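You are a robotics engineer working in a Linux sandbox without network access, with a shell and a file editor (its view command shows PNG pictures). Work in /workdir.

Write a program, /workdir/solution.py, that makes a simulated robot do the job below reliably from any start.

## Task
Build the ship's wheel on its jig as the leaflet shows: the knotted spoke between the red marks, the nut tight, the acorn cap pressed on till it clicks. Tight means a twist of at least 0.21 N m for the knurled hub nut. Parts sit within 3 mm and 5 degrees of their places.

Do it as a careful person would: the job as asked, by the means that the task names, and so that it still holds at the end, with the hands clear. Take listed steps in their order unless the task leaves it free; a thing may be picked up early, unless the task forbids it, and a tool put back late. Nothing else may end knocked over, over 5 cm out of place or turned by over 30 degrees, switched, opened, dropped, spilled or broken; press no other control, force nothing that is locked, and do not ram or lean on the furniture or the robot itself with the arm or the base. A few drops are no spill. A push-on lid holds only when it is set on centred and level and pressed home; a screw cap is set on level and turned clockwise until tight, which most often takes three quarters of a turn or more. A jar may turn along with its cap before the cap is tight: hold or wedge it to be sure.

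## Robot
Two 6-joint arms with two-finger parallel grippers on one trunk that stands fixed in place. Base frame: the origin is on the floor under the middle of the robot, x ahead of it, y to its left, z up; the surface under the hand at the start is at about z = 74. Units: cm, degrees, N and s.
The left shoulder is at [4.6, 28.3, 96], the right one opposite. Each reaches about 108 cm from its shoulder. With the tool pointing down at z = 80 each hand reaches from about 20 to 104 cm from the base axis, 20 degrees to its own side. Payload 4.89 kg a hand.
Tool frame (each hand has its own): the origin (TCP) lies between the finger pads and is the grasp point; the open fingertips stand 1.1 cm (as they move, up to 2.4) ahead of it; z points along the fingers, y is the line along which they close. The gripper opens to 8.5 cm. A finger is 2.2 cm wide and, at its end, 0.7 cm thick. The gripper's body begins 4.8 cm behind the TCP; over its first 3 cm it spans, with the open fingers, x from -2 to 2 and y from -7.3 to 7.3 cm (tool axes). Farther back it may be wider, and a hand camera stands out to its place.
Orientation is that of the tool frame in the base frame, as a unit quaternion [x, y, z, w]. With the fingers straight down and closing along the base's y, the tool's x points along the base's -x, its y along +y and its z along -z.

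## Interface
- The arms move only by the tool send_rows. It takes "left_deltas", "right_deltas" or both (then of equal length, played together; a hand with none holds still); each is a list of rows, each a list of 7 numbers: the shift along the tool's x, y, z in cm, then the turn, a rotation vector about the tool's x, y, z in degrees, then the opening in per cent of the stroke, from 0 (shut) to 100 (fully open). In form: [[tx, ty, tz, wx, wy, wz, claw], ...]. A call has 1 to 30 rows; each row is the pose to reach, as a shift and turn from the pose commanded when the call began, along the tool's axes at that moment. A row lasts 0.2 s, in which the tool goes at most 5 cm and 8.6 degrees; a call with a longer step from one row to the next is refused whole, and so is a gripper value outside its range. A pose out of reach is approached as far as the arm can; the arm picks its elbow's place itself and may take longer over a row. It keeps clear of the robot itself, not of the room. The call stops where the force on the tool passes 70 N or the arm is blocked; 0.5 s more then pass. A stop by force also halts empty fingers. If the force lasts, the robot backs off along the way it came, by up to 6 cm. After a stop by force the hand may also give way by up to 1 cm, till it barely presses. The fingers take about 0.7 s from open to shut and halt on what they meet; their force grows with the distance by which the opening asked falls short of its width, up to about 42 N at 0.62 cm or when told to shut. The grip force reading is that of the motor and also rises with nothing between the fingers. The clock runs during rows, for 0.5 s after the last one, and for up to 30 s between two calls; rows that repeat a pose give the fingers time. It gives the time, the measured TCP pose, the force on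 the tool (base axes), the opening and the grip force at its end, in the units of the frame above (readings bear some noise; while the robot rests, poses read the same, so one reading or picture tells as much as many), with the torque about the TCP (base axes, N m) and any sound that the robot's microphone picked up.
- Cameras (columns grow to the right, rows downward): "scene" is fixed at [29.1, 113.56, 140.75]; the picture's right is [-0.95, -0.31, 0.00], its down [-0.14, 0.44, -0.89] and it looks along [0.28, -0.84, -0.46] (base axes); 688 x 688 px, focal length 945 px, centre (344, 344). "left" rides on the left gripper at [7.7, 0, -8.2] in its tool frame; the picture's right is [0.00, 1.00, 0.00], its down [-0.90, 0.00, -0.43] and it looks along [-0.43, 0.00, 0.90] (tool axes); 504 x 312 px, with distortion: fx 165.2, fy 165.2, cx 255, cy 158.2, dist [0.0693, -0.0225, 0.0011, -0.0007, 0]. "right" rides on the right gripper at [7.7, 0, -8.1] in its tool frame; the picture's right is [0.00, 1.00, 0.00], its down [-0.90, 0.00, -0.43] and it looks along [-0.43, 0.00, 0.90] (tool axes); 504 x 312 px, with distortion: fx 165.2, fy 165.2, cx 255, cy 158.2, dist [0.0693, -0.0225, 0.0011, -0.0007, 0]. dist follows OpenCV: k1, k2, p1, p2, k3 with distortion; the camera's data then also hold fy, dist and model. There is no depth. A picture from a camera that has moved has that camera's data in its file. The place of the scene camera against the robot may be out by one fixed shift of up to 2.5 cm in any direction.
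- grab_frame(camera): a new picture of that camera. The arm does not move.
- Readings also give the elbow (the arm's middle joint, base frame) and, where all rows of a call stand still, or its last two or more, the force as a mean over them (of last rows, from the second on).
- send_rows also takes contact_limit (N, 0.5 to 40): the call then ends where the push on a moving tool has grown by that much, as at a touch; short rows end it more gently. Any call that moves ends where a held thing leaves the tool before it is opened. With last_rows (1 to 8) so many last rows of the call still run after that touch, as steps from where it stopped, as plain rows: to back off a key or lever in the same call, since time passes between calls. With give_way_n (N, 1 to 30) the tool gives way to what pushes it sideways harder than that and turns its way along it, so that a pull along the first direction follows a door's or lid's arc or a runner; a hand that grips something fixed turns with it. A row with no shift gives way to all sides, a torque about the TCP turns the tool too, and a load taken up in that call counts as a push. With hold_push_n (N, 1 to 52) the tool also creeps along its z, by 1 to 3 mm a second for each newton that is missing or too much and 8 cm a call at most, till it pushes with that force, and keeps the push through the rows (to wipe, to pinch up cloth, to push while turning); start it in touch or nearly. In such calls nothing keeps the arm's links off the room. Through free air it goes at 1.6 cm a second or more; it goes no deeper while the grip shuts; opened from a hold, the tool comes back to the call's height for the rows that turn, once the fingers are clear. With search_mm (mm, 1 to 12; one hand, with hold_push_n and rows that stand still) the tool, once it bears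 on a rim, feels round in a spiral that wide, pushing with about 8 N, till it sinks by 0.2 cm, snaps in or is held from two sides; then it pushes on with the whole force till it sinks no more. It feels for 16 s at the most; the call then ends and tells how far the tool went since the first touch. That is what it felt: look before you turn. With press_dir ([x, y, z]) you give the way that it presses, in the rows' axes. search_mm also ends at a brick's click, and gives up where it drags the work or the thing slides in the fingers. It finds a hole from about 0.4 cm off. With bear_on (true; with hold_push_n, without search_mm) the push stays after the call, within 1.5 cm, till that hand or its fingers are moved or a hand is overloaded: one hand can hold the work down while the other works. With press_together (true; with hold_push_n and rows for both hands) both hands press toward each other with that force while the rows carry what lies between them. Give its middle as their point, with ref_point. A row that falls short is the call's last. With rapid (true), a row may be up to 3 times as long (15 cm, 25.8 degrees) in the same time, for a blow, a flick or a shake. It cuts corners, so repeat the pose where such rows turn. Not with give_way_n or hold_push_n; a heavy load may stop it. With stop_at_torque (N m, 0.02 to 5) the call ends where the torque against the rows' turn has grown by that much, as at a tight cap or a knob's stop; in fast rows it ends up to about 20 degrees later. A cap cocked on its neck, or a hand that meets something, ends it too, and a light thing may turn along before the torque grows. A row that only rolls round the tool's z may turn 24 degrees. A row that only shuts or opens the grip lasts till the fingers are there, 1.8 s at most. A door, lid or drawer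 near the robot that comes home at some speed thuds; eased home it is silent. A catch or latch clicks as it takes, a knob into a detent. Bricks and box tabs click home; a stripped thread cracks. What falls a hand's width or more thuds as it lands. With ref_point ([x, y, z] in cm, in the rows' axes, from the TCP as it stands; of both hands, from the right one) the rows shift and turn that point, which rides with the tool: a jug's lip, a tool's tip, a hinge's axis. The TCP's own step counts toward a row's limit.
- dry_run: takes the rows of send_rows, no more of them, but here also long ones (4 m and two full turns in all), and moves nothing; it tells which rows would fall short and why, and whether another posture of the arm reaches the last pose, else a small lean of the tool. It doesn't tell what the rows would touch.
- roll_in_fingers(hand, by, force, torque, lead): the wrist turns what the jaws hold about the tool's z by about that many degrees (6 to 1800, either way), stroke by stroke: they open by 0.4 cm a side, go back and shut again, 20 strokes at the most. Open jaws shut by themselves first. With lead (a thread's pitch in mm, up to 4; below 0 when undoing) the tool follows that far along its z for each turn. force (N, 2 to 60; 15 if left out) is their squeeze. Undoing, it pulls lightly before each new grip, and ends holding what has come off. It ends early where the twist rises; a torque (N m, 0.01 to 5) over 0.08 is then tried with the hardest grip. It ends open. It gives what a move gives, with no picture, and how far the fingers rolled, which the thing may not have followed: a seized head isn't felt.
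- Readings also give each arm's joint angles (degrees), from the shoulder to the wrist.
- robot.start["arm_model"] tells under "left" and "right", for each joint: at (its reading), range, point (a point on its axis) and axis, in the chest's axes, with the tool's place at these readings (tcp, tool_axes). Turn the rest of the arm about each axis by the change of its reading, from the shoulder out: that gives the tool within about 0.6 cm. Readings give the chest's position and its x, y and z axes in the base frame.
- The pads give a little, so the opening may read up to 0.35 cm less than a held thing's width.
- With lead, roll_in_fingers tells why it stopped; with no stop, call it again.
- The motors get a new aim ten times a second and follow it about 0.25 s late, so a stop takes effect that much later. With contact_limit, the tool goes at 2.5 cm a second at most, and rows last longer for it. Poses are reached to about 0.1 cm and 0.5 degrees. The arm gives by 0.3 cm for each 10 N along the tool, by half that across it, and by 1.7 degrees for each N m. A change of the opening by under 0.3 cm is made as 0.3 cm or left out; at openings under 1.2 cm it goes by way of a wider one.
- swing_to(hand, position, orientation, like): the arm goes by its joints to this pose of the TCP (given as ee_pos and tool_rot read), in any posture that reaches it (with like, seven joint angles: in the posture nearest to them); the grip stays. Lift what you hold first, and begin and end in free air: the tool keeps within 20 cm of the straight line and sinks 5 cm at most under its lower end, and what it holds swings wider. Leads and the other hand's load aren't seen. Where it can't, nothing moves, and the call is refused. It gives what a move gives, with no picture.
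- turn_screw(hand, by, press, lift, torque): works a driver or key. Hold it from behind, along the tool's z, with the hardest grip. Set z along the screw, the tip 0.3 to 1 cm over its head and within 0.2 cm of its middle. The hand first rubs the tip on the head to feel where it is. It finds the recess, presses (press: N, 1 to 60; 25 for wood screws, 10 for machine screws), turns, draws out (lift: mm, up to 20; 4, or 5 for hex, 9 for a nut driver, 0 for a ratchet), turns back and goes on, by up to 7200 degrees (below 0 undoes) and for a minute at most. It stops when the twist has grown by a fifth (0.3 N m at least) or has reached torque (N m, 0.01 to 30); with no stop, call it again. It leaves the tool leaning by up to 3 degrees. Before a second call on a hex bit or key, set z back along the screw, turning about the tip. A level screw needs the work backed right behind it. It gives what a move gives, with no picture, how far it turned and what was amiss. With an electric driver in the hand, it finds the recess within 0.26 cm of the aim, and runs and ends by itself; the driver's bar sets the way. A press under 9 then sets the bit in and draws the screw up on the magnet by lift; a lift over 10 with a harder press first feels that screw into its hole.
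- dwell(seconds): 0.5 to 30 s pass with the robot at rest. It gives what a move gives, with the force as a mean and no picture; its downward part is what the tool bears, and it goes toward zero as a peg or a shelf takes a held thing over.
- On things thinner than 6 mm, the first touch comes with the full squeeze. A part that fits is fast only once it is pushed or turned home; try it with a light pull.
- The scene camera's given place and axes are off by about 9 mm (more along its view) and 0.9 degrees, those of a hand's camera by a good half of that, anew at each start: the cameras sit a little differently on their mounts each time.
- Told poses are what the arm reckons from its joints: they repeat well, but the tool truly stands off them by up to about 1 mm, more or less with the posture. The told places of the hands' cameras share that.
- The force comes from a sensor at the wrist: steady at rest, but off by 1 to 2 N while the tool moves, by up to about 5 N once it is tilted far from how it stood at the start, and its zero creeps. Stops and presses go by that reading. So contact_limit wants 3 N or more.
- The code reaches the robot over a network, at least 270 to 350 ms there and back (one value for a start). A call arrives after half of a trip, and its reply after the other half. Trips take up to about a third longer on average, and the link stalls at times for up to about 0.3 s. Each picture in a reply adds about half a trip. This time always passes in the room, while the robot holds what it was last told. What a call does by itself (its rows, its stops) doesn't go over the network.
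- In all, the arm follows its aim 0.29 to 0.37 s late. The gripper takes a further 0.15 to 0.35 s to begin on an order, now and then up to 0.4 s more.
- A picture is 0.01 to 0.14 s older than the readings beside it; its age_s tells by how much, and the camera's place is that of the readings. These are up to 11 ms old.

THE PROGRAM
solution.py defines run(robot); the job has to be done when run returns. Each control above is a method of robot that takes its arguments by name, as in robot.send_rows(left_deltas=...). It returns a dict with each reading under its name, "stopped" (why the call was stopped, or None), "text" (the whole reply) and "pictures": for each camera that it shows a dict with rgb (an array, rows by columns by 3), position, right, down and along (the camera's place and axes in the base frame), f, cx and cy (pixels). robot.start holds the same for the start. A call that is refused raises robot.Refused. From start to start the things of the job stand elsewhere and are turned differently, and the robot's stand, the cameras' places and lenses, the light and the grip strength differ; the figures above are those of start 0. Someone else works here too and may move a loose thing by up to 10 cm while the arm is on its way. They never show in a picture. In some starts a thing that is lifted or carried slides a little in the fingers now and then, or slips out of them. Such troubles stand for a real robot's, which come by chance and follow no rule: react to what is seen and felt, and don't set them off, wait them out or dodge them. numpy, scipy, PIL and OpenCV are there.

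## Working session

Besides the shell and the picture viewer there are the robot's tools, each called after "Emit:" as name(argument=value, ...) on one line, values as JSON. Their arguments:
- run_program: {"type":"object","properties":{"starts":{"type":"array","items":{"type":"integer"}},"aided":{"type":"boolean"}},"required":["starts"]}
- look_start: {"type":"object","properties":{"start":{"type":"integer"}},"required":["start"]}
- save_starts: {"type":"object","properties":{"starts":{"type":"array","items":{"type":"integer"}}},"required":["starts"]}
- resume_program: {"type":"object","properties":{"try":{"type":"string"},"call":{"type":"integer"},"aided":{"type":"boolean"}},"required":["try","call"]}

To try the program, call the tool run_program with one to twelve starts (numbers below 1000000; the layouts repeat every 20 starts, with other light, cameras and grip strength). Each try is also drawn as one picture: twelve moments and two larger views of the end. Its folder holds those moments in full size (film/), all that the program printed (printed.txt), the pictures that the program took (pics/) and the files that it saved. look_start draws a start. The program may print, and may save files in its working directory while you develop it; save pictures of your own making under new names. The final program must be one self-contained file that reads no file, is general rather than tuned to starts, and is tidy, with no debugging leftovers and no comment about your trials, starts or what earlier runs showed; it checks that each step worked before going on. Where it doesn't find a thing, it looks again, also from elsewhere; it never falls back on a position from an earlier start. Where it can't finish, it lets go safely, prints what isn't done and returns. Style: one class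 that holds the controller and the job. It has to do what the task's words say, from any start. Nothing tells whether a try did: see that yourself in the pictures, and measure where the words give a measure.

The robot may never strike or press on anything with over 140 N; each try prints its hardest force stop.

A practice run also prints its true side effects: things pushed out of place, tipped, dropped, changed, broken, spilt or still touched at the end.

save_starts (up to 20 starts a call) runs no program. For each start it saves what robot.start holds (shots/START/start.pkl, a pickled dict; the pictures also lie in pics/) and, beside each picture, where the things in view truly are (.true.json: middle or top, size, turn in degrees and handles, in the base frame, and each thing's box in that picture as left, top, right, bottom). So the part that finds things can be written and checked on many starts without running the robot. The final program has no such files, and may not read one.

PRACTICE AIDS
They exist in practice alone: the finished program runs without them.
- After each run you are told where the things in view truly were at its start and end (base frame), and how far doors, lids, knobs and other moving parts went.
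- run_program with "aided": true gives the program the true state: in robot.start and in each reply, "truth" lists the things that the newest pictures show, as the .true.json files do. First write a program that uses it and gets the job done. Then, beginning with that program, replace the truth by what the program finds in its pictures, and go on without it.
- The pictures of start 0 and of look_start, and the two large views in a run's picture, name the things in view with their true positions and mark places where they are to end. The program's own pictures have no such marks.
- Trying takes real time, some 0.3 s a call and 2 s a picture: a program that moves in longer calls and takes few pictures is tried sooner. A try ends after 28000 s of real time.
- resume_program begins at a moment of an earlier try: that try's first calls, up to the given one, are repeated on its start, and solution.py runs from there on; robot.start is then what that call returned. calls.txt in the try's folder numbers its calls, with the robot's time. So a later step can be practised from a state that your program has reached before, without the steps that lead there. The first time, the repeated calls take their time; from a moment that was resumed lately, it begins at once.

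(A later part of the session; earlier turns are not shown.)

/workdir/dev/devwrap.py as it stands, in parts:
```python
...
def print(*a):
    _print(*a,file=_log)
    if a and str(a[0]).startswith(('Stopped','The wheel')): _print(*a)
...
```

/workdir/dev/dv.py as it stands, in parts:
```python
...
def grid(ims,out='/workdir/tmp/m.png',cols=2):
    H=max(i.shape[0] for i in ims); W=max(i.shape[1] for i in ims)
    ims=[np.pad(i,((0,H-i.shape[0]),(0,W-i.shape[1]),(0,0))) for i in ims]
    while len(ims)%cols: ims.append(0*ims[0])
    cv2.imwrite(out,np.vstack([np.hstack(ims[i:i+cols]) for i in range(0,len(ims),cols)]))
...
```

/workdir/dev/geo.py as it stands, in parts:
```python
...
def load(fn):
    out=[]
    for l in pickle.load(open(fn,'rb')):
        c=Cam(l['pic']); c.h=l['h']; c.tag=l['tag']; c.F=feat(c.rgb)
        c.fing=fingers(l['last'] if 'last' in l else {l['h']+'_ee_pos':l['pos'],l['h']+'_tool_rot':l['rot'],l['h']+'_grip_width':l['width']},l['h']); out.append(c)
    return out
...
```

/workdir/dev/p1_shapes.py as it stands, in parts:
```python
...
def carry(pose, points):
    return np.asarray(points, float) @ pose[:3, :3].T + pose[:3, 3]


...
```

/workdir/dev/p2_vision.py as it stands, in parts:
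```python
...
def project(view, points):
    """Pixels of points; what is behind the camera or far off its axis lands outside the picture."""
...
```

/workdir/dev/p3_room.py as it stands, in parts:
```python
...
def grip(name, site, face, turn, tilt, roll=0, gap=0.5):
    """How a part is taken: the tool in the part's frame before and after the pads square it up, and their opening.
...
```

```bash
cd /workdir/dev && sed -n 261,622p p4*.py
```

```text
                    break
            ways += sorted(found, key=lambda way: way.cost)[:1]
        return ways

    def put_downs(self, name, target, others, sites, tilts=TILTS):
        """The ways to hold a part on a target pose, each with its cost."""
        kind, ways = KINDS[name], []
        others = others[norm(others - carry(target, kind.middle), axis=1) < 18]
        beside = others[norm(others[:, :2] - target[:2, 3], axis=1) > 1] if kind.is_round else others
        for site, hand, turn, tilt in product(sites, HANDS, grip_turns(name), tilts):
            hold = grip(name, site, 0, turn, tilt)
            tool = target @ hold.after
            if can_reach(self.arms[hand], tool, raised(tool, kind.hover)):
                if not len(beside) or hand_room(tool, hold.opening, beside) > -0.15:
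                    cost = abs(posture(self.arms[hand], tool).roll) / 300 + 1.5 * (turn == 180 and "spoke" in name)
                    ways.append(SimpleNamespace(hand=hand, hold=hold, cost=cost))
        return ways

    @staticmethod
    def best_pair(name, pick_ups, put_downs, most_roll=5):
        """The cheapest grip that serves both to take a part and to put it down."""
        pick_ups = [up for up in pick_ups if abs(up.hold.roll) <= most_roll and up.hold.face == 0]
        pairs = [SimpleNamespace(cost=up.cost + down.cost, hand=up.hand, hold=up.hold, spin=down.hold.turn - up.hold.turn)
                 for up, down in product(pick_ups, put_downs)
                 if up.hand == down.hand and up.hold.tilt == down.hold.tilt and up.hold.site is down.hold.site
                 and (KINDS[name].is_round or up.hold.turn == down.hold.turn)]
        return min(pairs, key=lambda pair: pair.cost, default=SimpleNamespace(cost=NO_WAY))

    def free_places(self, name, others):
        """Poses in which a part could lie on the mat, clear of everything else."""
        kind, floor = KINDS[name], self.jig[2, 3] - JIG_HEIGHT
        mat, taken, places = self.mat_outline(), cKDTree(others[:, :2]), []
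        for x, y, yaw in product(span(18, 3), span(39, 3), [0] if kind.is_round else range(0, 360, 45)):
            pose = lying_pose(name, carry(self.jig, (x, y, 0)), yaw, floor)
            points = carry(pose, kind.points[::3])[:, :2]
            if np.hypot(x, y) > JIG_RADIUS and taken.query(points)[0].min() > 1.5 and beyond(mat, points).max() < 0:
                places.append(pose)
        return places

    def relay(self, part, put_downs):
        """The best move to a place on the mat from which the part can be taken to one of its seats."""
        others, sites = self.obstacles(but=part), KINDS[part.name].sites
        pick_ups = self.pick_ups(part, others, sites)
        for way in pick_ups:
            way.cost += 2 + (way.hold.site is not sites[0])
        places = self.free_places(part.name, others)
        best = SimpleNamespace(cost=NO_WAY)
        for place in places[::1 + len(places) // 60] if pick_ups else []:
            first = self.best_pair(part.name, pick_ups, self.put_downs(part.name, place, others, sites), max(ROLLS))
            first.cost += norm(carry(place, KINDS[part.name].middle) - middle_of(part)) / 40
            if first.cost < best.cost:
                there = SimpleNamespace(name=part.name, pose=place)
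                first.cost += self.best_pair(part.name, self.pick_ups(there, others, sites[:1]), put_downs).cost
                if first.cost < best.cost:
                    best, best.target, best.entry = first, place @ frame(yaw=first.spin), None
        return best

    def righting(self, part):
        """The best move that takes a part lying on a wrong face and holds it over the mat, tipped toward upright."""
        others, face = self.obstacles(but=part), upper_face(part)
        pick_ups = sorted(self.pick_ups(part, others, KINDS[part.name].sites[:2]), key=lambda way: way.cost)
        places = self.free_places(part.name, others)
        best = SimpleNamespace(cost=NO_WAY)
        for way, roll in product(pick_ups[:8], {1: [TIP], 2: [TIP, -TIP], 3: [-TIP]}[face]):
            arm, hold = self.arms[way.hand], way.hold
            for place, spin in product(places[::1 + len(places) // 150], grip_turns(part.name)[::3]):
                centre = place @ frame(yaw=spin) @ hold.site.pose
                target = centre @ frame(roll=roll - 90 * face) @ inv(hold.site.pose)
                lowest = carry(target @ hold.after, hand_points(hold.opening))[:, 2].min()
                target = raised(target, place[2, 3] + 0.1 - lowest)
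                tool = target @ hold.after
                wrist, camera = carry(tool, [(0, 0, -arm.hand), self.mount[way.hand][:3, 3]])
                if max(wrist[0], camera[0]) < self.jig[0, 3] + JIG_RADIUS and can_reach(arm, tool, raised(tool, 5), spare=3):
                    cost = way.cost + abs(hold.tilt) / 5 + norm(centre[:3, 3] - middle_of(part)) / 30
                    cost += abs(posture(arm, tool).roll - posture(arm, part.pose @ hold.before).roll) / 100
                    cost += 2 * max(2 - hand_room(tool, hold.opening, others), 0) ** 2 if cost < best.cost else 0
                    if cost < best.cost:
                        best = SimpleNamespace(cost=cost, hand=way.hand, hold=hold, target=target, entry=None)
        return best

    def plan(self):
        """The next move: a part, how to hold it, and its seat or a place on the mat from which that can be reached."""
        step, name, _ = self.open_seats[0]
        parts = [part for part in self.loose if part.name == name]
        seats = [entry for entry in self.open_seats if entry[1] == name]
        if not parts:
            raise Stuck(f"no {name} is to be seen")
        site, tilts = KINDS[name].sites[:1], TILTS[:1] if name in ("nut", "cap") else TILTS
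        ups = [self.pick_ups(part, self.obstacles(but=part), site) for part in parts]
        downs = [self.put_downs(name, self.jig @ seat, self.obstacles(), site, tilts) for _, _, seat in seats]
        moves = [[self.best_pair(name, up, down) for down in downs] for up in ups]
        costs = np.array([[min(move.cost, 12) + 5 * (not up) - 30 * (entry[0] == step) - 60 * self.astray(part)
                           for move, entry in zip(row, seats)] for part, row, up in zip(parts, moves, ups)])
        matched = [(i, j) for i, j in zip(*linear_sum_assignment(costs)) if seats[j][0] == step or self.astray(parts[i])]
        spare = product(range(len(parts)), [j for j, entry in enumerate(seats) if entry[0] == step])
        for i, j in sorted(matched, key=lambda pair: costs[pair]) + sorted(set(spare) - set(matched)):
            move = moves[i][j] if seats[j][0] == step else SimpleNamespace(cost=NO_WAY)
            if move.cost < NO_WAY:
                move.entry, move.target = seats[j], self.jig @ seats[j][2] @ frame(yaw=move.spin)
            if upper_face(parts[i]):
                move = self.righting(parts[i])
            elif move.cost > 9:
                move = min(move, self.relay(parts[i], downs[j]), key=lambda move: move.cost)
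            if move.cost < NO_WAY:
                move.part = parts[i]
                return move
        raise Stuck(f"no {name} can be brought to its seat")

    # ------------------------------------------------------------ handling parts

    def pick(self, hand, part, hold):
        """Takes a part and lifts it free. False if it isn't where it was last seen, or doesn't come along."""
        kind = KINDS[part.name]
        self.opening[hand] = hold.opening
        arrived = self.travel(hand, part.pose @ hold.before @ frame((0, 0, -3.5)))
        self.loose, self.last_seen = without(self.loose, part), middle_of(part)
        blockers = [moved_solids(self.assembly().solids, self.jig)] + solids_of(self.loose)
        found = fit_lying(self.look(hand), part.name, part.pose, blockers=blockers)
        if not arrived or found.match < kind.least_match - 0.08:
            return False
        goal = found.pose @ hold.before
        self.move(hand, goal @ frame((0, 0, -kind.height - 0.3)))
        self.move(hand, goal, step=0.4, contact_limit=8)
        if self.tool(hand)[2, 3] < goal[2, 3] + 0.7:
            self.set_fingers(hand, 0)
        if self.opening[hand] or abs(self.width(hand) - hold.width + 0.05) > 0.45:
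            self.mishaps.append(goal[:2, 3])
            self.release(hand)
            return False
        self.held = SimpleNamespace(name=part.name, hand=hand, hold=hold, pose=inv(self.tool(hand)) @ goal @ inv(hold.after))
        aside = self.way_out(new_part(part.name, found))
        here = self.aim[hand]
        way = [raised(here, 0.9), frame(aside) @ raised(here, 0.9)] if aside.any() else []
        way.append(pulled_in(self.arms[hand], frame(aside) @ raised(here, 3)))
        if self.move(hand, *way, step=0.5, contact_limit=14) and self.held:
            self.mishaps.append(goal[:2, 3])
            self.release(hand)
        return self.held is not None

    def way_out(self, part):
        """The least level shift that takes a part out from under the handles of the wheel."""
        over = [points_of(other) for other in self.built]
        beside = [points_of(other) for other in self.loose]
        own = points_of(part)[:, :2]
        if not over or self.on_jig(part):
            return np.zeros(3)
        over, beside = (cKDTree(np.vstack(points)[:, :2]) for points in (over, over + beside))
        shifts = [np.zeros(3)] + [polar(r, a) for r in (0.7, 1.4, 2.1, 2.8) for a in range(0, 360, 30)]
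        outward = middle_of(part) - self.jig[:3, 3]
        shifts = [shift for shift in shifts if shift @ outward >= 0]
        return max(shifts, key=lambda shift: min(over.query(own + shift[:2])[0].min(), 0.8)
                   + min(beside.query(own + shift[:2])[0].min(), 0.5) - 0.05 * norm(shift))

    def sight_held(self, view):
        """Measures how the part sits in the fingers, in which it may have slid or swung. False if that stays unsure."""
        found = fit_held(view, self.held.name, view.tool @ self.held.pose, self.held.hold.site)
        shift = norm(carry(inv(view.tool) @ found.pose, KINDS[self.held.name].middle) - middle_of(self.held))
        if found.match > 0.4:
            self.held.pose = inv(view.tool) @ found.pose
        # A nut or a cap is too small to show which way it slid.
        return found.match > 0.4 and (shift < 0.35 or self.held.name not in ("nut", "cap"))

    def line_up(self, hand, target):
        """Brings the held part right over its target and returns the tool's pose for seating it, or None."""
        kind = KINDS[self.held.name]
        in_jig = inv(self.jig) @ target
        self.travel(hand, pulled_in(self.arms[hand], raised(target @ inv(self.held.pose), kind.hover + SLIDE)))
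        for _ in range(4):
            if not self.held:
                return None
            view = self.look(hand)
            if not self.sight_held(view):
                return None
            jig = self.sight_jig(view, [moved_solids(kind.shape.solids, view.tool @ self.held.pose)])
            goal = jig.pose @ in_jig @ inv(self.held.pose)
            if jig.match < 0.35 or not can_reach(self.arms[hand], goal, spare=0.3):
                return None
            error = to_twist(inv(view.tool) @ raised(goal, kind.hover))
            self.move(hand, raised(goal, kind.hover))
            if norm(error[:3]) < 0.3 and norm(error[3:]) < 1.5:
                break
        return goal if self.held else None

    def lower(self, hand, goal):
        """Lowers the held part, feeling for its way if it catches, and tells whether it got down to the goal."""
        self.move(hand, raised(goal, -0.5), step=0.16, contact_limit=9)
        if self.held and self.tool(hand)[2, 3] > goal[2, 3] + 0.3:
            down = [float(x) for x in -self.aim[hand][2, :3]]
            self.send(hand, [self.aim[hand]] * 5, hold_push_n=10, search_mm=2.5, press_dir=down)
        return self.tool(hand)[2, 3] < goal[2, 3] + 0.3

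    def release(self, hand):
        self.held = None
        self.set_fingers(hand, self.opening[hand] or self.width(hand) + 1.0)
        self.move(hand, pulled_in(self.arms[hand], self.aim[hand] @ frame((0, 0, -3.5))), step=1.0)

    def lay_down(self, hand, place):
        """Lays the held part on the mat."""
        name = self.held.name
        self.travel(hand, raised(place @ inv(self.held.pose), 2.5))
        if self.held:
            self.sight_held(self.look(hand))
            self.move(hand, raised(place @ inv(self.held.pose), -0.6), step=0.25, contact_limit=6)
            self.release(hand)
            found = fit_lying(self.look(hand), name, place, blockers=solids_of(self.loose))
            if found.match > 0.68:
                self.loose.append(new_part(name, found))

    def tip_over(self, hand, target):
        """Lets the held part down on its edge and draws the lower finger from under it."""
        goal = target @ self.held.hold.after
        self.travel(hand, raised(goal, 3))
        if self.held:
            if self.move(hand, raised(goal, 0.1), step=0.25, contact_limit=6):
                self.move(hand, raised(self.aim[hand], 0.5))
            self.release(hand)

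    def set_aside(self):
        """Lays the held part on the nearest free place, or else down where it is."""
        hand, name = self.held.hand, self.held.name
        here, others = self.tool(hand) @ self.held.pose, self.obstacles()
        places = self.free_places(name, others)
        if KINDS[name].is_round:
            places = [place @ frame(yaw=heading(here)) for place in places]
        places.sort(key=lambda place: norm(carry(place, KINDS[name].middle) - self.last_seen)
                    + abs(wrap(heading(place) - heading(here))) / 15)
        for place in places:
            tool = place @ inv(self.held.pose)
            if can_reach(self.arms[hand], tool, raised(tool, 3)) and hand_room(tool, self.width(hand) + 1, others) > 0.3:
                return self.lay_down(hand, place)
        self.move(hand, raised(self.aim[hand], self.jig[2, 3] - JIG_HEIGHT - here[2, 3]), step=0.25, contact_limit=6)
        return self.release(hand)

    def draw_out(self, hand, height):
        """Lifts the held part straight up. If it is wedged, it is let go rather than dragging the jig along."""
        self.move(hand, raised(self.aim[hand], 0.4), step=0.2)
        if self.move(hand, raised(self.aim[hand], height), step=0.4, contact_limit=10) and self.held:
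            self.release(hand)

    def seat(self, hand, target):
        """Lowers the held part into its seat, makes it fast, lets go, and checks that it sits there."""
        name = self.held.name
        for _ in range(3):
            goal = self.line_up(hand, target)
            if goal is None:
                return False
            self.sounds = ""
            if self.lower(hand, raised(goal, {"nut": THREAD, "cap": 0.2}.get(name, 0))) or not self.held:
                break
            self.draw_out(hand, KINDS[name].hover)
            if not self.held:
                break
        else:
            return False
        if name == "nut" and self.held:
            self.tighten(hand, goal @ self.held.pose @ self.held.hold.after)
        self.release(hand)
        if name == "cap":
            return self.press_home(hand, target)
        return (self.sits(self.look(hand), name, target)
                or self.sits(self.look_at(carry(target, KINDS[name].middle), 18), name, target, last=True))

    def tighten(self, hand, goal):
        """Runs the nut down its thread till it bears on the plate with the twist asked for."""
        start, self.held = raised(goal, THREAD), None
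        if norm(self.aim[hand][:3, 3] - start[:3, 3]) > 0.25:
            self.set_fingers(hand, self.width(hand) + 0.8)
            self.move(hand, start)
        for _ in range(4):
            self.note(self.robot.roll_in_fingers(hand=hand, by=900, lead=PITCH_MM, torque=NUT_TORQUE))
            self.aim[hand], self.opening[hand] = self.tool(hand), self.width(hand)
            if "torque" in (self.reading["stopped"] or "") and self.tool(hand)[2, 3] < goal[2, 3] + 0.45:
                return
        raise Stuck("the nut doesn't come tight")

    def press_home(self, hand, target):
        """Presses on the cap's dome with shut fingertips, harder each time, and tells whether it clicked on."""
        top = frame(carry(target, (0, 0, KINDS["cap"].height + FINGER_TIP)), heading(self.aim[hand])) @ DOWN
        self.set_fingers(hand, 0)
        self.move(hand, raised(top, 1.2))
        touched = self.move(hand, raised(top, -0.5), step=0.16, contact_limit=5)
        for force in (20, 35, 50):
            if touched and "snap" not in self.sounds:
                self.send(hand, [self.aim[hand]] * 12, hold_push_n=force)
        self.move(hand, raised(self.aim[hand], 4), step=1.0)
        self.aim[hand] = self.tool(hand)
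        if touched and "snap" not in self.sounds:
            raise Stuck("the cap doesn't click on")
        if touched:
            self.built.append(SimpleNamespace(name="cap", pose=target))
        return bool(touched)

    def sits(self, view, name, target, last=False):
        """Whether a part is seen in its seat, neither shifted nor standing proud; if so it counts as built."""
        kind = KINDS[name]
        jig = self.sight_jig(view, [moved_solids(kind.shape.solids, target)]).pose
        expected = jig @ inv(self.jig) @ target
        pivot, blockers = expected @ frame(kind.middle), [moved_solids(self.assembly().solids, jig)]
        spin = 1e-3 if kind.is_round else 2
        level = fit([view], kind.shape, expected, pivot, (0.3, 0.3, 0.02, 0.2, 0.2, spin), blockers)
        free = fit([view], kind.shape, expected, pivot, (0.3, 0.3, 0.3, 2, 2, spin), blockers)
        shifts = [carry(found.pose, kind.points) - carry(expected, kind.points) for found in (level, free)]
        print("   sits", level.match, free.match, norm(shifts[0], axis=1).max(), shifts[1][:, 2].min(), shifts[1][:, 2].max())
        proud = shifts[1][:, 2].max() > 0.3 and free.match > level.match + 0.1
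        if level.match < 0.35 or norm(shifts[0], axis=1).max() > 0.28 or proud:
            if last and free.match > 0.45:
                self.loose.append(new_part(name, free))
            return False
        level.pose = self.jig @ inv(jig) @ level.pose
        self.built.append(new_part(name, level))
        return True

    # ------------------------------------------------------------ the job

    def prepare(self):
        self.locate_jig()
        for hand in sorted(HANDS, key=lambda hand: hand in self.parked):
            self.opening[hand] = STROKE
            if not self.calibrate(hand):
                self.locate_jig()
                if not self.calibrate(hand):
                    raise Stuck(f"the {hand} camera doesn't show the jig clearly")
        for x, y in sorted(LOOKOUTS, key=lambda spot: spot[1] * (1 if "left" in self.parked else -1)):
            self.take_stock(self.look_at(carry(self.jig, (x, y, 0)), 25), set(KINDS))

    def next_move(self):
        """Brings one part to its seat or nearer to it. False after a setback."""
        self.survey(self.open_seats[0][1])
        move = self.plan()
        if not self.pick(move.hand, move.part, move.hold):
            return False
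        if move.hold.face:
            self.tip_over(move.hand, move.target)
        elif move.entry is None:
            self.lay_down(move.hand, move.target)
        elif self.seat(move.hand, move.target):
            self.open_seats, self.last_seen = without(self.open_seats, move.entry), None
            return True
        else:
            if self.held:
                self.set_aside()
            if self.sight_jig(self.look_at(self.jig[:3, 3], 30)).match < 0.4:
                self.locate_jig()
        return False

    def build(self):
        try:
            self.prepare()
            while self.open_seats:
                if not any(self.next_move() for _ in range(PATIENCE)):
                    raise Stuck("too many moves in a row went wrong")
            print("The wheel is built: the nut is tight and the cap has clicked on.")
        except (Stuck, self.robot.Refused) as trouble:
            print(f"Stopped: {trouble}. Not done: {', '.join(name for _, name, _ in self.open_seats)}.")
            if self.held:
                self.set_aside()
        for hand in HANDS:
            self.park(hand)


def run(robot):
    WheelBuilder(robot).build()
```

```bash
cd /workdir/dev && cat egrip.py dv.py devwrap.py eres.py efull.py edrop.py t29.py; ls ../runs | tail -30; ls ../runs/019_start0
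```

```text
def run(robot):
    b=make(robot); out=[]
    b.move('right',frame((62,-14,92),90)@DOWN)
    b.move('left',frame((62,2,94),-90,-45)@DOWN)
    for w in (8.5,3.0,0):
        b.set_fingers('right',w); v=b.look('left'); out.append((v,b.tool('right'),b.width('right')))
    pickle.dump(out,open('grip.pkl','wb')); print('Stopped ok')
import pickle,time,sys,os,glob
for _f in sorted(glob.glob('/workdir/dev/p[0-9]_*.py')):
    exec(compile(open(_f).read(),_f,'exec'))
def overlay(view,items,sc=3):
    im=cv2.resize(np.clip(view.rgb*1.2,0,255).astype(np.uint8),None,fx=sc,fy=sc,interpolation=cv2.INTER_CUBIC)
    for body,pose,col,*bl in items:
        e=visible_edges(view,body,pose,bl[0] if bl else ())
        for a in project(view,carry(pose,e[:,:3])): cv2.circle(im,tuple(((a+.5)*sc-.5).round().astype(int).tolist()),1,col,-1)
    return im[:,:,::-1]
def tool(last,h):
    T=np.eye(4); T[:3,:3]=Rotation.from_quat(last[h+'_tool_rot']).as_matrix(); T[:3,3]=last[h+'_ee_pos']; return T
def grid(ims,out='/workdir/tmp/m.png',cols=2):
    H=max(i.shape[0] for i in ims); W=max(i.shape[1] for i in ims)
    ims=[np.pad(i,((0,H-i.shape[0]),(0,W-i.shape[1]),(0,0))) for i in ims]
    while len(ims)%cols: ims.append(0*ims[0])
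    cv2.imwrite(out,np.vstack([np.hstack(ims[i:i+cols]) for i in range(0,len(ims),cols)]))
np.set_printoptions(precision=2, suppress=True, linewidth=200)
def rundir(r): return glob.glob(f'/workdir/runs/{r:03d}_*')[0] if isinstance(r,int) else r
def calls(r):
    f=open(rundir(r)+'/calls.pkl','rb'); out=[]
    try:
        while True: out.append(pickle.load(f))
    except (EOFError,pickle.UnpicklingError): pass
    return out
def state(r,n):
    b=WheelBuilder.__new__(WheelBuilder); vars(b).update(pickle.load(open(rundir(r)+f'/state_{n}.pkl','rb'))); vars(b).setdefault('mishaps', []); return b
def view_at(C,b,i):
    h=C[i][1]['camera']; j=i
    while h+'_grip_width' not in C[j][2]: j-=1
    return make_view(C[i][2]['pictures'][h],b.correction[h],b.mount[h],C[j][2][h+'_grip_width'])
def rundir(r):
    if isinstance(r,int): return sorted(glob.glob(f'/workdir/runs/{r:03d}_*'))[0]
    return r if r.startswith('/') else glob.glob(f'/workdir/runs/{r}')[0]
def calls(r,upto=None):
    f=open(rundir(r)+'/calls.pkl','rb'); out=[]
    try:
        while upto is None or len(out)<=upto: out.append(pickle.load(f))
    except (EOFError,pickle.UnpicklingError): pass
    return out
def crop(v,label='',box=(60,280,110,400),sc=2,items=()):
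    im=overlay(v,items,sc).copy()[box[0]*sc:box[1]*sc,box[2]*sc:box[3]*sc].copy()
    cv2.putText(im,str(label),(5,20),0,0.7,(0,255,0),2); return im
def dataset(what,pattern='*'):
    for f in sorted(glob.glob(f'/workdir/data/{pattern}.pkl')):
        for rec in pickle.load(open(f,'rb')):
            if rec['what']==what:
                v=rec['view']; v.rgb=rgb=v.rgb.astype(np.float32)
                v.channels=edge_channels(rgb)
                yield SimpleNamespace(**rec)


# ================= DEV ONLY =================
import pickle, os, sys, time, traceback
_log=open('log.txt','w',buffering=1); _print=print
def print(*a):
    _print(*a,file=_log)
    if a and str(a[0]).startswith(('Stopped','The wheel')): _print(*a)
np.set_printoptions(precision=2, suppress=True, linewidth=200)
_t0=time.time(); CAP=3300
class Rec:
    """Recording proxy."""
    def __init__(s, robot, n=0):
        s.r, s.start, s.Refused, s.n = robot, robot.start, robot.Refused, n
        s.f = open('calls.pkl', 'wb'); s.dump('start', {}, robot.start)
    def dump(s, name, kw, o):
        o = {k: v for k, v in o.items()}
        pickle.dump((name, kw, o), s.f); s.f.flush()
    def __getattr__(s, name):
        def call(**kw):
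            if time.time() - _t0 > CAP: raise SystemError('real-time cap')
            o = getattr(s.r, name)(**kw); s.n += 1; s.dump(name, kw, o)
            if name != 'grab_frame' and name != 'dry_run':
                h = kw.get('hand') or ('left' if 'left_deltas' in kw else 'right')
                rows = kw.get(h + '_deltas', [])
                extra = [l for l in o['text'].split('\n') if not l.startswith(("stopped", 'left_', 'right_', 'chest', 'clock', 'left joints allow', 'right joints allow'))]
                print(f"  #{s.n} {name[:9]} {h[0]} n={len(rows)}", {k: v for k, v in kw.items() if 'deltas' not in k and k != 'hand'} or '', o[h + '_ee_pos'], 'F', o[h + '_ft_force'], 'M', o[h + '_moment'], 'w', o[h + '_grip_width'], o[h + '_finger_force'], 'q7', o[h + '_joint angles'][6], 't', o['clock'], (o["stopped"] or "")[:70], extra or '')
            else: print(f"  #{s.n} {name}")
            return o
        return call
def short(x):
    if isinstance(x, np.ndarray) and x.shape == (4, 4): return f"[{x[0,3]:.2f} {x[1,3]:.2f} {x[2,3]:.2f} y{heading(x):.1f} l{min(lean(x),180-lean(x)):.1f}]"
    if isinstance(x, SimpleNamespace):
        if hasattr(x, 'rgb'): return 'view'
        if hasattr(x, 'size'): return f'{norm(x.pose[:2,3]):.1f}/{heading(x.pose):.0f}'
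        return '{' + ' '.join(f"{k}={short(v)}" for k, v in vars(x).items() if k not in ('before', 'after', 'size', 'width')) + '}'
    if isinstance(x, (float, np.floating)): return f"{x:.2f}"
    if isinstance(x, (list, tuple)): return '(' + ', '.join(short(v) for v in x) + ')' if len(x) < 22 else '(...)'
    if isinstance(x, np.ndarray) and x.size > 12: return 'array'
    return str(x)
def traced(f, name):
    def g(*a, **k):
        t = time.time(); r = f(*a, **k)
        print(f"{name}({', '.join(short(v) for v in a if isinstance(v, str))}) -> {short(r)}" + (f" {time.time()-t:.0f}s" if time.time() - t > 2 else ''))
        return r
    return g
for _n in TRACE:
    if hasattr(WheelBuilder, _n): setattr(WheelBuilder, _n, traced(getattr(WheelBuilder, _n), _n))
    elif _n in globals(): globals()[_n] = traced(globals()[_n], _n)
def save_state(b):
    pickle.dump({k: v for k, v in vars(b).items() if k != 'robot'}, open(f'state_{b.robot.n}.pkl', 'wb')); print('STATE', b.robot.n, 'open', len(b.open_seats))
def make(robot, resume=None):
    if resume is None: return WheelBuilder(Rec(robot))
    b = WheelBuilder.__new__(WheelBuilder); vars(b).update(pickle.load(open(f'/workdir/runs/{resume[0]}/state_{resume[1]}.pkl', 'rb')))
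    vars(b).setdefault('mishaps', []); b.robot = Rec(robot, resume[1]); return b
_nm=WheelBuilder.next_move
def _next(self):
    save_state(self); r=_nm(self); print('MOVE', r, 'real', round(time.time()-_t0)); return r
WheelBuilder.next_move=_next
def run(robot):
    b=make(robot,RESUME)
    try:
        for _ in range(MOVES):
            if b.open_seats: b.next_move()
    except Exception: print('Stopped',traceback.format_exc())
def run(robot):
    make(robot).build()
def run(robot):
    b=make(robot); b.prepare()
    seed=int(abs(robot.start['pictures']['left']['rgb'].astype(int).sum()))%100003; rng=np.random.default_rng(seed)
    rims=b.jig[0,3]<73
    n=int(rng.integers(9,13)) if rims else int(rng.integers(2,5))
    while 19-len(b.open_seats)<n: b.next_move()
    samples=[]; spots=[]; seats=list(b.open_seats)
    for name in (['rim piece']*4+['cap','nut','hub plate'] if rims else ['spoke']*4+['rim piece','cap']):
      try:
        b.open_seats=[e for e in seats if e[1]==name]+[e for e in seats if e[1]!=name]
        for _ in range(3):
            parts=[p for p in b.loose if p.name==name and not getattr(p,'fake',0)]
            if not parts: b.survey(name); continue
            ways=[(w,p) for p in parts for w in b.pick_ups(p,b.obstacles(but=p),KINDS[name].sites[:1])]
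            w,p=min(ways,key=lambda x:x[0].cost)
            if b.pick(w.hand,p,w.hold): break
            b.take_stock(b.look_at(middle_of(p),25))
        if not b.held: continue
        h=w.hand; here=b.aim[h]; side=1 if here[1,3]>b.jig[1,3] else -1
        for _ in range(2000):
            xy=b.jig[:3,3]+(rng.uniform(-12,12),side*rng.uniform(-12,27),0)
            tool=frame((xy[0],xy[1],here[2,3]),heading(here)+rng.normal(0,40))@frame(yaw=-heading(here))@np.block([[here[:3,:3],np.zeros((3,1))],[np.array([[0,0,0,1]])]])
            pts=carry(tool@b.held.pose,KINDS[name].points); top=height_map(b.obstacles(),1.4)
            tool=raised(tool,max((top(pts)+2.4-pts[:,2]).max(),0)+rng.uniform(0,1.5))
            if can_reach(b.arms[h],tool) and all(norm(xy[:2]-s)>(13 if name=='spoke' else 9) for s in spots): break
        b.travel(h,tool)
        if not b.held: continue
        pose=b.tool(h)@b.held.pose; last=carry(pose,KINDS[name].middle); spots.append(last[:2]); b.held=None
        b.set_fingers(h,6); b.move(h,pulled_in(b.arms[h],raised(b.aim[h],5)))
        known=pickle.loads(pickle.dumps((b.jig,b.built,b.loose)))
        views=[];truth={}
        for off in ((0,0),(0,10),(0,-10),(7,0),(-7,0)):
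            b.opening[h]=STROKE
            v=b.look_at(np.r_[last[:2]+off,b.jig[2,3]],20); v.rgb=v.rgb.astype(np.float16); v.channels=None; views.append(v)
        t=b.robot.grab_frame(camera='scene'); truth=t.get('truth') or []
        t2=b.robot.grab_frame(camera=[x for x in HANDS if x not in b.parked][0]); truth=list(truth)+list(t2.get('truth') or [])
        samples.append(dict(name=name,last=last,pose=pose,known=known,views=views,truth=truth))
        pickle.dump(samples,open('drops.pkl','wb'))
        f=SimpleNamespace(name=name,pose=raised(pose,-2.0),match=1,count=1e4,fake=1); b.loose.append(f)
      except Exception: print(traceback.format_exc())
    print('Stopped: dropped',len(samples))
from dv import *
b=state('016_start2017',48); C=calls('018_start2017')
views=[view_at(C,b,i) for i,c in enumerate(C) if c[0]=='grab_frame']
for v in views: b.take_stock(v,set(KINDS)-{'king spoke'})
p=find_stray(views,b.jig,'king spoke',b.built+b.loose,b.last_seen,b.mat_outline()); print(p and (p.name,middle_of(p),lean(p.pose),p.match,upper_face(p)))
b.loose.append(p); pickle.dump((b,p),open('/workdir/tmp/b.pkl','wb'))
o=b.obstacles(but=p); W=b.pick_ups(p,o,KINDS[p.name].sites[:2]); print([(w.hand,w.hold.turn,w.hold.tilt,w.hold.roll,round(w.cost,1)) for w in W][:12])
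P=b.free_places(p.name,o); print(len(P),[(carry(q,KINDS[p.name].middle)[:2].round().tolist(),round(heading(q))) for q in P][:20])
print(b.righting(p))
011_start0
012_start0
013_start0
014_start0
015_start1001
015_start1002
015_start1013
015_start1014
016_start2000
016_start2002
016_start2003
016_start2005
016_start2007
016_start2009
016_start2010
016_start2011
016_start2013
016_start2016
016_start2017
016_start2018
017_start3000
017_start3001
017_start3004
017_start3005
017_start3007
017_start3009
017_start3011
017_start3018
018_start2017
019_start0
calls.pkl
calls.txt
film
film.png
grip.pkl
log.txt
pics
printed.txt
solution.py
```

```bash
cd /workdir/dev && cat > t30.py <<'E'
from dv import *
G=pickle.load(open('/workdir/runs/019_start0/grip.pkl','rb'))
ims=[]
for v,T,w in G:
    sc=5
    im=cv2.resize(np.clip(v.rgb*1.2,0,255).astype(np.uint8),None,fx=sc,fy=sc,interpolation=cv2.INTER_CUBIC)[:,:,::-1].copy()
    eye=carry(inv(T),v.pose[:3,3]); print(w,eye)
    x=1.1*np.sign(eye[0])
    def P(p): return tuple(((project(v,carry(T,p))+.5)*sc-.5).round().astype(int).tolist())
    for z in range(-8,4):
        for y in range(-8,9):
            cv2.circle(im,P((x,y,z)),2 if (y%5 or z%5) else 4,(0,255,255) if z else (0,0,255),-1)
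    pts=np.array([P((x,y,z)) for y in (-9,9) for z in (-9,4)]); a=np.maximum(pts.min(0),0); b=pts.max(0)
    ims.append(im[a[1]:b[1],a[0]:b[0]])
grid(ims,cols=2)
E
python3 t30.py
```

```text
8.53 [-27.18  -0.12  -2.43]
2.99 [-27.18  -0.12  -2.42]
0.0 [-27.18  -0.12  -2.41]
```

View /workdir/tmp/m.png

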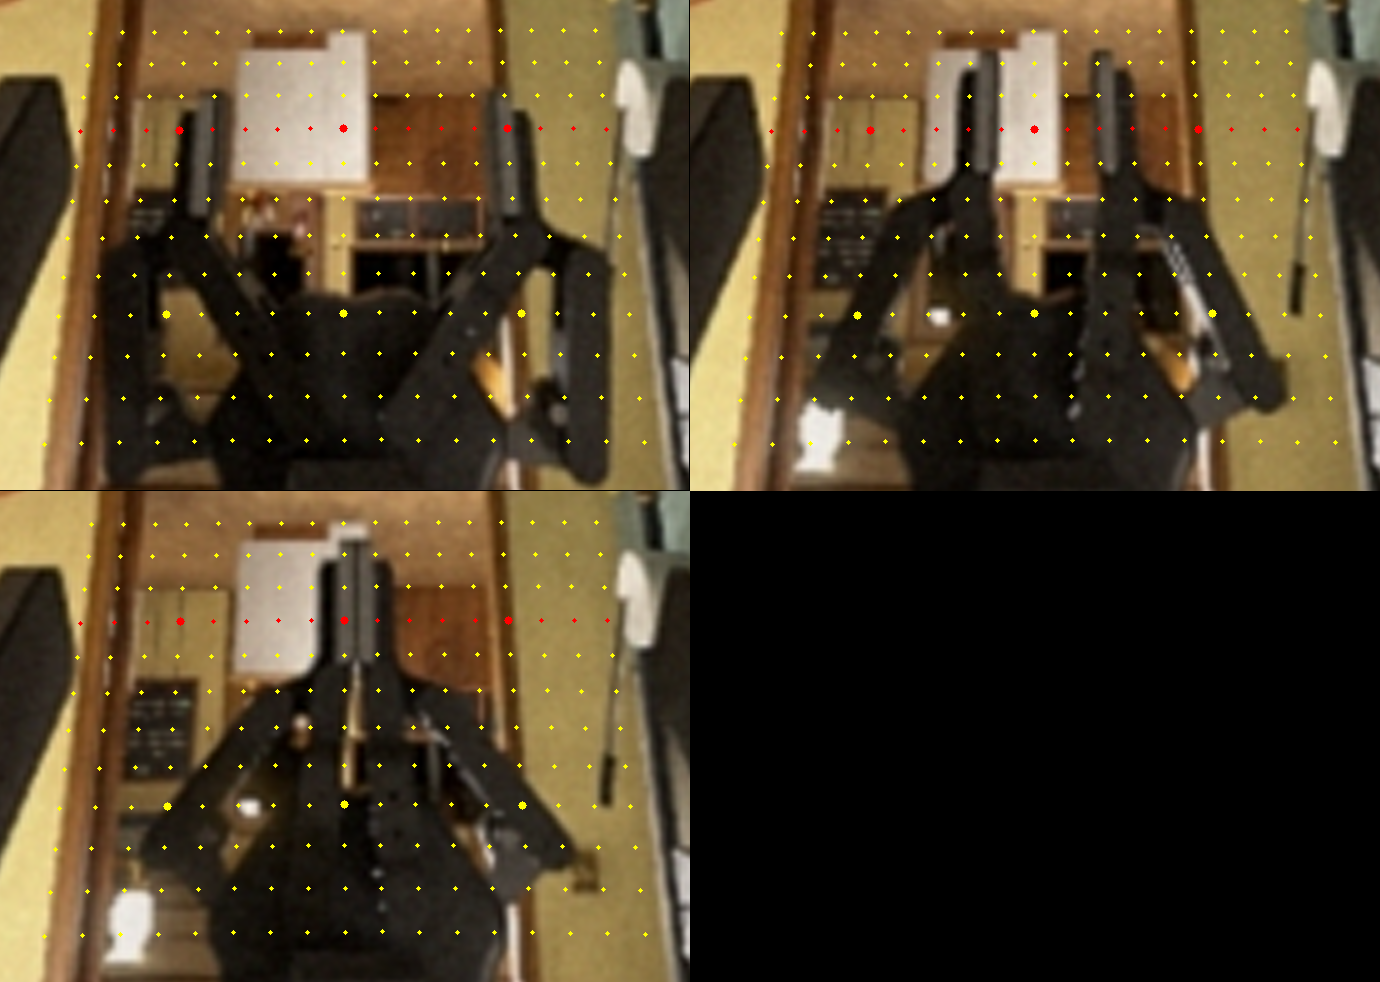

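```bash
cd /workdir/dev && cat events.py; python3 events.py '016_*' 2>&1 | cut -c1-220 | head -90; cat t23.py
```

```text
"""One line per move that was not plain."""
import sys,re,glob
for d in sorted(sum((glob.glob('/workdir/runs/'+a) for a in sys.argv[1:]),[])):
    import os
    T=open(d+('/log.txt' if os.path.exists(d+'/log.txt') else '/printed.txt')).read()
    out=[]; n=0; searches=0
    for m in re.split(r'(?m)^STATE ',T)[1:]:
        n+=1; st=m.split()[0]; ev=[]
        pl=re.search(r'plan\(\) -> \{cost=([\d.]+) hand=(\w).*tilt=(-?\d+) roll=(-?\d+).*?part=\{name=(\w+)',m)
        searches+=len(re.findall('search_mm',m))
        for l in m.split('\n'):
            if 'left the tool' in l or 'thud' in l:
                g=re.search(r'#(\d+) \w+ \w n=(\d+).*?(\[[-\d., ]+\])',l); ev.append(f"{'DROP' if 'left the tool' in l else 'thud'}#{g.group(1)} n={g.group(2)} {g.group(3)} {(re.search(r'row ([0-9]+)',l) or [0,''])[1]}")
            elif re.match(r'(pick|line_up|lower|sits|press_home|fetch)\(.*-> (False|None)',l): ev.append(l.split('(')[0]+'!')
            elif re.match(r'(set_aside|lay_down|draw_out|hunt|nudge|turn_over)\(',l): ev.append(l.split('(')[0])
            elif l.startswith('Stopped') or 'Error' in l: ev.append(l[:60])
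        if ev: out.append(f"  @{st} {pl.group(5)+' '+pl.group(2)+' t'+pl.group(3)+' r'+pl.group(4) if pl else ''}: "+', '.join(ev))
    print(d.split('/')[-1],'moves',n,'searches',searches,'BUILT' if 'wheel is built' in T else 'FAILED')
    last=None
    for o in out:
        k=re.sub(r'@\d+','',o)
        if k!=last: print(o)
        last=k
016_start2000 moves 14 searches 4 FAILED
  @111 spoke l t0 r0: pick!
  @160 spoke l t8 r0: pick!
  @168 spoke l t0 r0: pick!
  @200 spoke l t0 r0: pick!, Stopped: too many moves in a row went wrong. Not done: spoke
016_start2002 moves 20 searches 9 BUILT
  @148 spoke l t0 r0: lower!, draw_out, lower!, draw_out, lower!, draw_out, lay_down, set_aside
016_start2003 moves 20 searches 4 BUILT
  @39 king r t0 r0: pick!
016_start2005 moves 14 searches 4 FAILED
  @58 spoke l t0 r0: pick!
  @203 spoke l t0 r0: pick!, Stopped: too many moves in a row went wrong. Not done: spoke
016_start2007 moves 20 searches 4 BUILT
  @361 cap l t0 r0: pick!
016_start2009 moves 9 searches 2 FAILED
  @146 spoke l t0 r0: DROP#155 n=18 [72.45, 19.03, 84.24] 5, line_up!
  @157 spoke l t0 r0: lower!, draw_out
  @217 : Stopped: no spoke is to be seen. Not done: spoke, rim piece,
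016_start2010 moves 19 searches 7 BUILT
016_start2011 moves 8 searches 1 FAILED
  @56 spoke l t0 r0: DROP#64 n=3 [60.73, 29.81, 88.58] 3, line_up!
  @156 : Stopped: no spoke can be brought to its seat. Not done: spok
016_start2013 moves 21 searches 5 BUILT
  @147 spoke l t0 r0: lower!, draw_out
  @175 spoke l t0 r-10: lay_down
  @331 rim r t22 r-10: lay_down
016_start2016 moves 19 searches 6 BUILT
016_start2017 moves 7 searches 0 FAILED
  @39 king r t-15 r0: DROP#46 n=3 [73.05, -34.1, 88.42] 3, line_up!
  @48 king r t-15 r0: line_up!, lay_down, set_aside
  @153 king r t-15 r0: line_up!, lay_down, set_aside, Stopped: too many moves in a row went wrong. Not done: king 
016_start2018 moves 19 searches 3 BUILT
from t9 import *
def solid2d(p):
    if KINDS[p.name].is_round: return points_of(p)[:,:2]
    f=footprint('rim piece' if p.name=='rim piece' else 'spoke')+KINDS[p.name].middle[:2]
    f=np.vstack([np.linspace(a,b,12) for a,b in zip(f,np.roll(f,-1,0))])
    return carry(p.pose,np.c_[f,0*f[:,0]])[:,:2]
rng=np.random.default_rng(int(sys.argv[1]))
for k in range(int(sys.argv[2])):
    s=int(rng.integers(20)); b=world(s); name=['spoke','spoke','rim piece','king spoke','nut','cap','hub plate'][k%7]
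    # build up to the step of that kind
    while b.open_seats[0][1]!=name:
        e=b.open_seats.pop(0); p=next(q for q in b.loose if q.name==e[1]); b.loose=without(b.loose,p); p.pose=b.jig@e[2]; b.built.append(p)
    cand=[q for q in b.loose if q.name==name]; p=cand[rng.integers(len(cand))]
    oth=cKDTree(np.vstack([solid2d(q) for q in b.loose+b.built if q is not p]+[carry(b.jig,arc(13.5,0,300)[:,:3])[:,:2]]))
    for _ in range(5000):
        q=SimpleNamespace(name=name,pose=lying_pose(name,middle_of(p)+polar(rng.uniform(1,10),rng.uniform(0,360)),heading(p.pose)+rng.normal(0,25),75.2),match=1,count=100)
        P=solid2d(q); d=oth.query(P)[0].min(); R=P-b.jig[:2,3]
        if .2<d<.8 and np.abs(R[:,0]).max()<17 and np.abs(R[:,1]).max()<40 and norm(R,axis=1).min()>13.5: break
    else: continue
    b.loose=without(b.loose,p)+[q]; out=[]; t0=time.time()
    try:
        while b.open_seats and b.open_seats[0][1]==name and len(out)<20:
            m=b.plan(); b.loose=without(b.loose,m.part)
            P=SimpleNamespace(name=m.part.name,pose=m.target,match=1,count=100)
            if m.entry is None: b.loose.append(P)
            else: b.built.append(P); b.open_seats=without(b.open_seats,m.entry)
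            out.append(('.' if m.entry else 'R%d'%[x is m.hold.site for x in KINDS[name].sites].index(True))+(f"({m.cost:.0f})" if m.cost>7 else ''))
    except Stuck as e: out.append('STUCK')
    print(s,name,'%.2f'%d,''.join(out),f'{time.time()-t0:.0f}s',flush=True)
```

```bash
cd /workdir/dev && f=../runs/016_start2000/printed.txt; [ -f ../runs/016_start2000/log.txt ] && f=../runs/016_start2000/log.txt; awk '/^STATE 152/,/^STATE 176/' $f | cut -c1-250; cat t9.py
```

```text
STATE 152 open 13
survey(spoke) -> None
plan() -> {cost=7.85 hand=left hold={opening=3.00 turn=0 tilt=0 roll=0} spin=0 entry=(1, spoke, [0.00 0.00 0.80 y135.0 l0.0]) target=[70.60 4.93 77.42 y134.9 l0.0] part={name=spoke pose=[65.65 18.39 75.22 y79.0 l0.1] match=0.84 count=144}}
  #153 send_rows l n=1  [70.42, -4.34, 86.78] F [0.0, 0.7, 0.0] M [-0.09, 0.01, -0.01] w 3.0 0.1 q7 -64.8 t 335.1  
  #154 send_rows l n=21  [67.78, 25.01, 86.76] F [-0.3, 0.0, 0.1] M [0.0, -0.05, 0.0] w 3.0 0.1 q7 67.5 t 340.3  
  #155 send_rows l n=6  [67.51, 27.66, 81.22] F [-0.6, 0.4, 0.5] M [-0.05, -0.07, 0.01] w 3.0 0.1 q7 79.8 t 342.5  
  #156 grab_frame
  #157 send_rows l n=1  [67.49, 27.66, 79.85] F [-0.3, 0.1, 0.4] M [-0.01, -0.03, 0.01] w 3.0 0.0 q7 79.8 t 344.2  
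  #158 send_rows l n=6 {'contact_limit': 8} [67.47, 27.67, 79.24] F [-1.8, -0.4, 2.5] M [0.01, -0.05, 0.01] w 3.0 0.1 q7 79.8 t 346.0 stopped in row 5 (left hand): the force on the tool changed by as much 
  #159 send_rows l n=1  [67.49, 27.68, 79.25] F [-0.5, -0.4, 0.5] M [0.05, -0.03, 0.01] w 3.0 0.1 q7 79.8 t 347.2  
  #160 send_rows l n=4  [67.51, 27.68, 82.69] F [-0.2, 0.5, 0.1] M [-0.05, -0.01, -0.02] w 3.0 0.1 q7 79.8 t 349.0  
pick(left) -> False 29s
MOVE False real 624
STATE 160 open 13
  #161 send_rows l n=12  [70.6, 28.02, 92.16] F [-0.5, 0.1, -0.4] M [-0.01, -0.04, -0.01] w 8.52 0.1 q7 0.5 t 352.3  
  #162 grab_frame
recognise() -> ({name=spoke pose=[65.70 18.33 75.22 y79.4 l0.1] match=0.83 count=149}, {name=spoke pose=[70.62 25.29 75.21 y89.9 l0.0] match=0.84 count=146}, {name=hub plate pose=[58.62 20.84 75.23 y0.0 l0.2] match=0.71 count=143}, {name=cap pose=[83
STOCK {'king spoke': 0, 'spoke': 2, 'rim piece': 8, 'hub plate': 1, 'nut': 1, 'cap': 1}
survey(spoke) -> None 6s
plan() -> {cost=7.71 hand=left hold={opening=3.00 turn=0 tilt=8 roll=0} spin=0 entry=(1, spoke, [0.00 0.00 0.80 y135.0 l0.0]) target=[70.60 4.93 77.42 y134.9 l0.0] part={name=spoke pose=[65.70 18.33 75.22 y79.4 l0.1] match=0.83 count=149}}
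  #163 send_rows l n=13  [67.33, 26.98, 81.34] F [-0.6, 0.2, 0.5] M [-0.03, -0.07, 0.02] w 3.0 0.1 q7 84.0 t 358.7  
  #164 grab_frame
  #165 send_rows l n=1  [67.32, 27.06, 79.98] F [-0.3, 0.2, 0.1] M [-0.01, -0.04, 0.01] w 3.0 0.0 q7 83.8 t 360.5  
  #166 send_rows l n=6 {'contact_limit': 8} [67.42, 27.27, 78.64] F [-0.3, -0.2, 0.6] M [0.02, -0.06, 0.0] w 3.0 0.1 q7 83.6 t 362.7 stopped in row 6 (left hand): the force on the tool changed by as much 
  #167 send_rows l n=1  [67.43, 27.26, 78.64] F [-0.3, -0.2, 0.6] M [0.01, -0.02, 0.01] w 3.0 0.0 q7 83.6 t 363.9  
  #168 send_rows l n=4  [67.29, 26.83, 82.06] F [0.0, 0.2, 0.1] M [-0.02, 0.02, -0.01] w 3.0 0.0 q7 84.0 t 365.7  
pick(left) -> False 23s
MOVE False real 654
STATE 168 open 13
  #169 send_rows l n=13  [70.53, 27.98, 92.13] F [-0.8, 0.2, -0.3] M [-0.01, -0.1, 0.0] w 8.52 0.2 q7 0.3 t 369.4  
  #170 grab_frame
recognise() -> ({name=spoke pose=[65.73 18.32 75.21 y79.5 l0.1] match=0.84 count=149}, {name=spoke pose=[70.78 25.27 75.22 y90.6 l0.1] match=0.83 count=146}, {name=hub plate pose=[58.64 20.84 75.23 y0.0 l0.2] match=0.71 count=143}, {name=cap pose=[82
STOCK {'king spoke': 0, 'spoke': 2, 'rim piece': 8, 'hub plate': 1, 'nut': 1, 'cap': 1}
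survey(spoke) -> None 6s
plan() -> {cost=7.87 hand=left hold={opening=3.00 turn=0 tilt=0 roll=0} spin=0 entry=(1, spoke, [0.00 0.00 0.80 y135.0 l0.0]) target=[70.60 4.93 77.42 y134.9 l0.0] part={name=spoke pose=[65.73 18.32 75.21 y79.5 l0.1] match=0.84 count=149}}
  #171 send_rows l n=12  [67.41, 27.65, 81.27] F [-0.4, 0.6, 0.1] M [-0.08, -0.06, 0.01] w 3.0 0.0 q7 80.3 t 375.7  
  #172 grab_frame
  #173 send_rows l n=1  [67.42, 27.65, 79.84] F [-0.1, 0.8, 0.4] M [-0.1, 0.02, 0.02] w 3.0 0.1 q7 80.2 t 377.5  
  #174 send_rows l n=6 {'contact_limit': 8} [67.44, 27.67, 78.71] F [-0.9, -0.5, 1.7] M [-0.02, -0.1, 0.0] w 3.0 0.1 q7 80.2 t 379.6 stopped in row 6 (left hand): the force on the tool changed by as much 
  #175 send_rows l n=1  [67.43, 27.69, 78.71] F [-0.8, -0.4, 1.0] M [0.0, -0.1, -0.01] w 3.0 0.2 q7 80.2 t 380.8  
  #176 send_rows l n=4  [67.36, 27.69, 82.19] F [-0.5, 0.2, -0.8] M [-0.04, -0.06, -0.02] w 3.0 0.0 q7 80.2 t 382.6  
pick(left) -> False 24s
MOVE False real 684
STATE 176 open 13
from dv import *
import json
JJ={0:(70.5,5),2:(70.5,5),6:(70.5,5),1:(70.5,-10),15:(70.5,-10),3:(70.5,0),4:(70.5,-5),19:(70.5,-5),5:(65.5,0),7:(75.5,-5),8:(75.5,-5),9:(80.5,10),10:(80.5,0),11:(75.5,0),12:(75.5,0),13:(85.5,10),14:(85.5,-10),16:(65.5,-5),17:(85.5,-5),18:(80.5,5)}
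NM={'knotted king spoke':'king spoke','turned wheel spoke':'spoke','curved rim piece':'rim piece','brass hub plate':'hub plate'}
def world(s):
    st=pickle.load(open(f'/workdir/shots/{s}/start.pkl','rb'))
    b=WheelBuilder(SimpleNamespace(start=st)); b.jig=frame((*JJ[s],76.6))
    seen=[]
    for cam in ('scene','left','right'):
        for t in json.load(open(f'/workdir/shots/{s}/pics/000_{cam}.true.json'))['things']:
            if t['name'] in NM and t['centre'] not in seen:
                seen.append(t['centre']); n=NM[t['name']]
                b.loose.append(SimpleNamespace(name=n,pose=lying_pose(n,t['centre'],t['yaw'],75.2),match=1,count=100))
    for n,p in (('hub plate',(-12.1,15.7)),('nut',(-13,-16)),('cap',(12.5,16.5))):
        if not any(q.name==n for q in b.loose): b.loose.append(SimpleNamespace(name=n,pose=lying_pose(n,np.add(JJ[s],p),0,75.2),match=1,count=100))
    b.mat=np.vstack([points_of(p)[::4,:2] for p in b.loose])
    return b
if __name__=='__main__':
  for s in map(int,sys.argv[1:]):
    b=world(s); out=[]; t0=time.time(); n0=len(b.loose)
    try:
        while b.open_seats and len(out)<40:
            m=b.plan(); b.loose=without(b.loose,m.part)
            P=SimpleNamespace(name=m.part.name,pose=m.target,match=1,count=100)
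            if m.entry is None: b.loose.append(P)
            else: b.built.append(P); b.open_seats=without(b.open_seats,m.entry)
            out.append(f"{m.part.name[0]}{m.hand[0].upper()}"+(f"t{m.hold.tilt}" if m.hold.tilt else '')+(f"r{m.hold.roll}" if m.hold.roll else '')+('>RELAY' if m.entry is None else '')+(f"({m.cost:.0f})" if m.cost>4.5 else ''))
    except Stuck as e: out.append(str(e))
    print(s,n0,' '.join(out),f'{time.time()-t0:.0f}s',flush=True)
```

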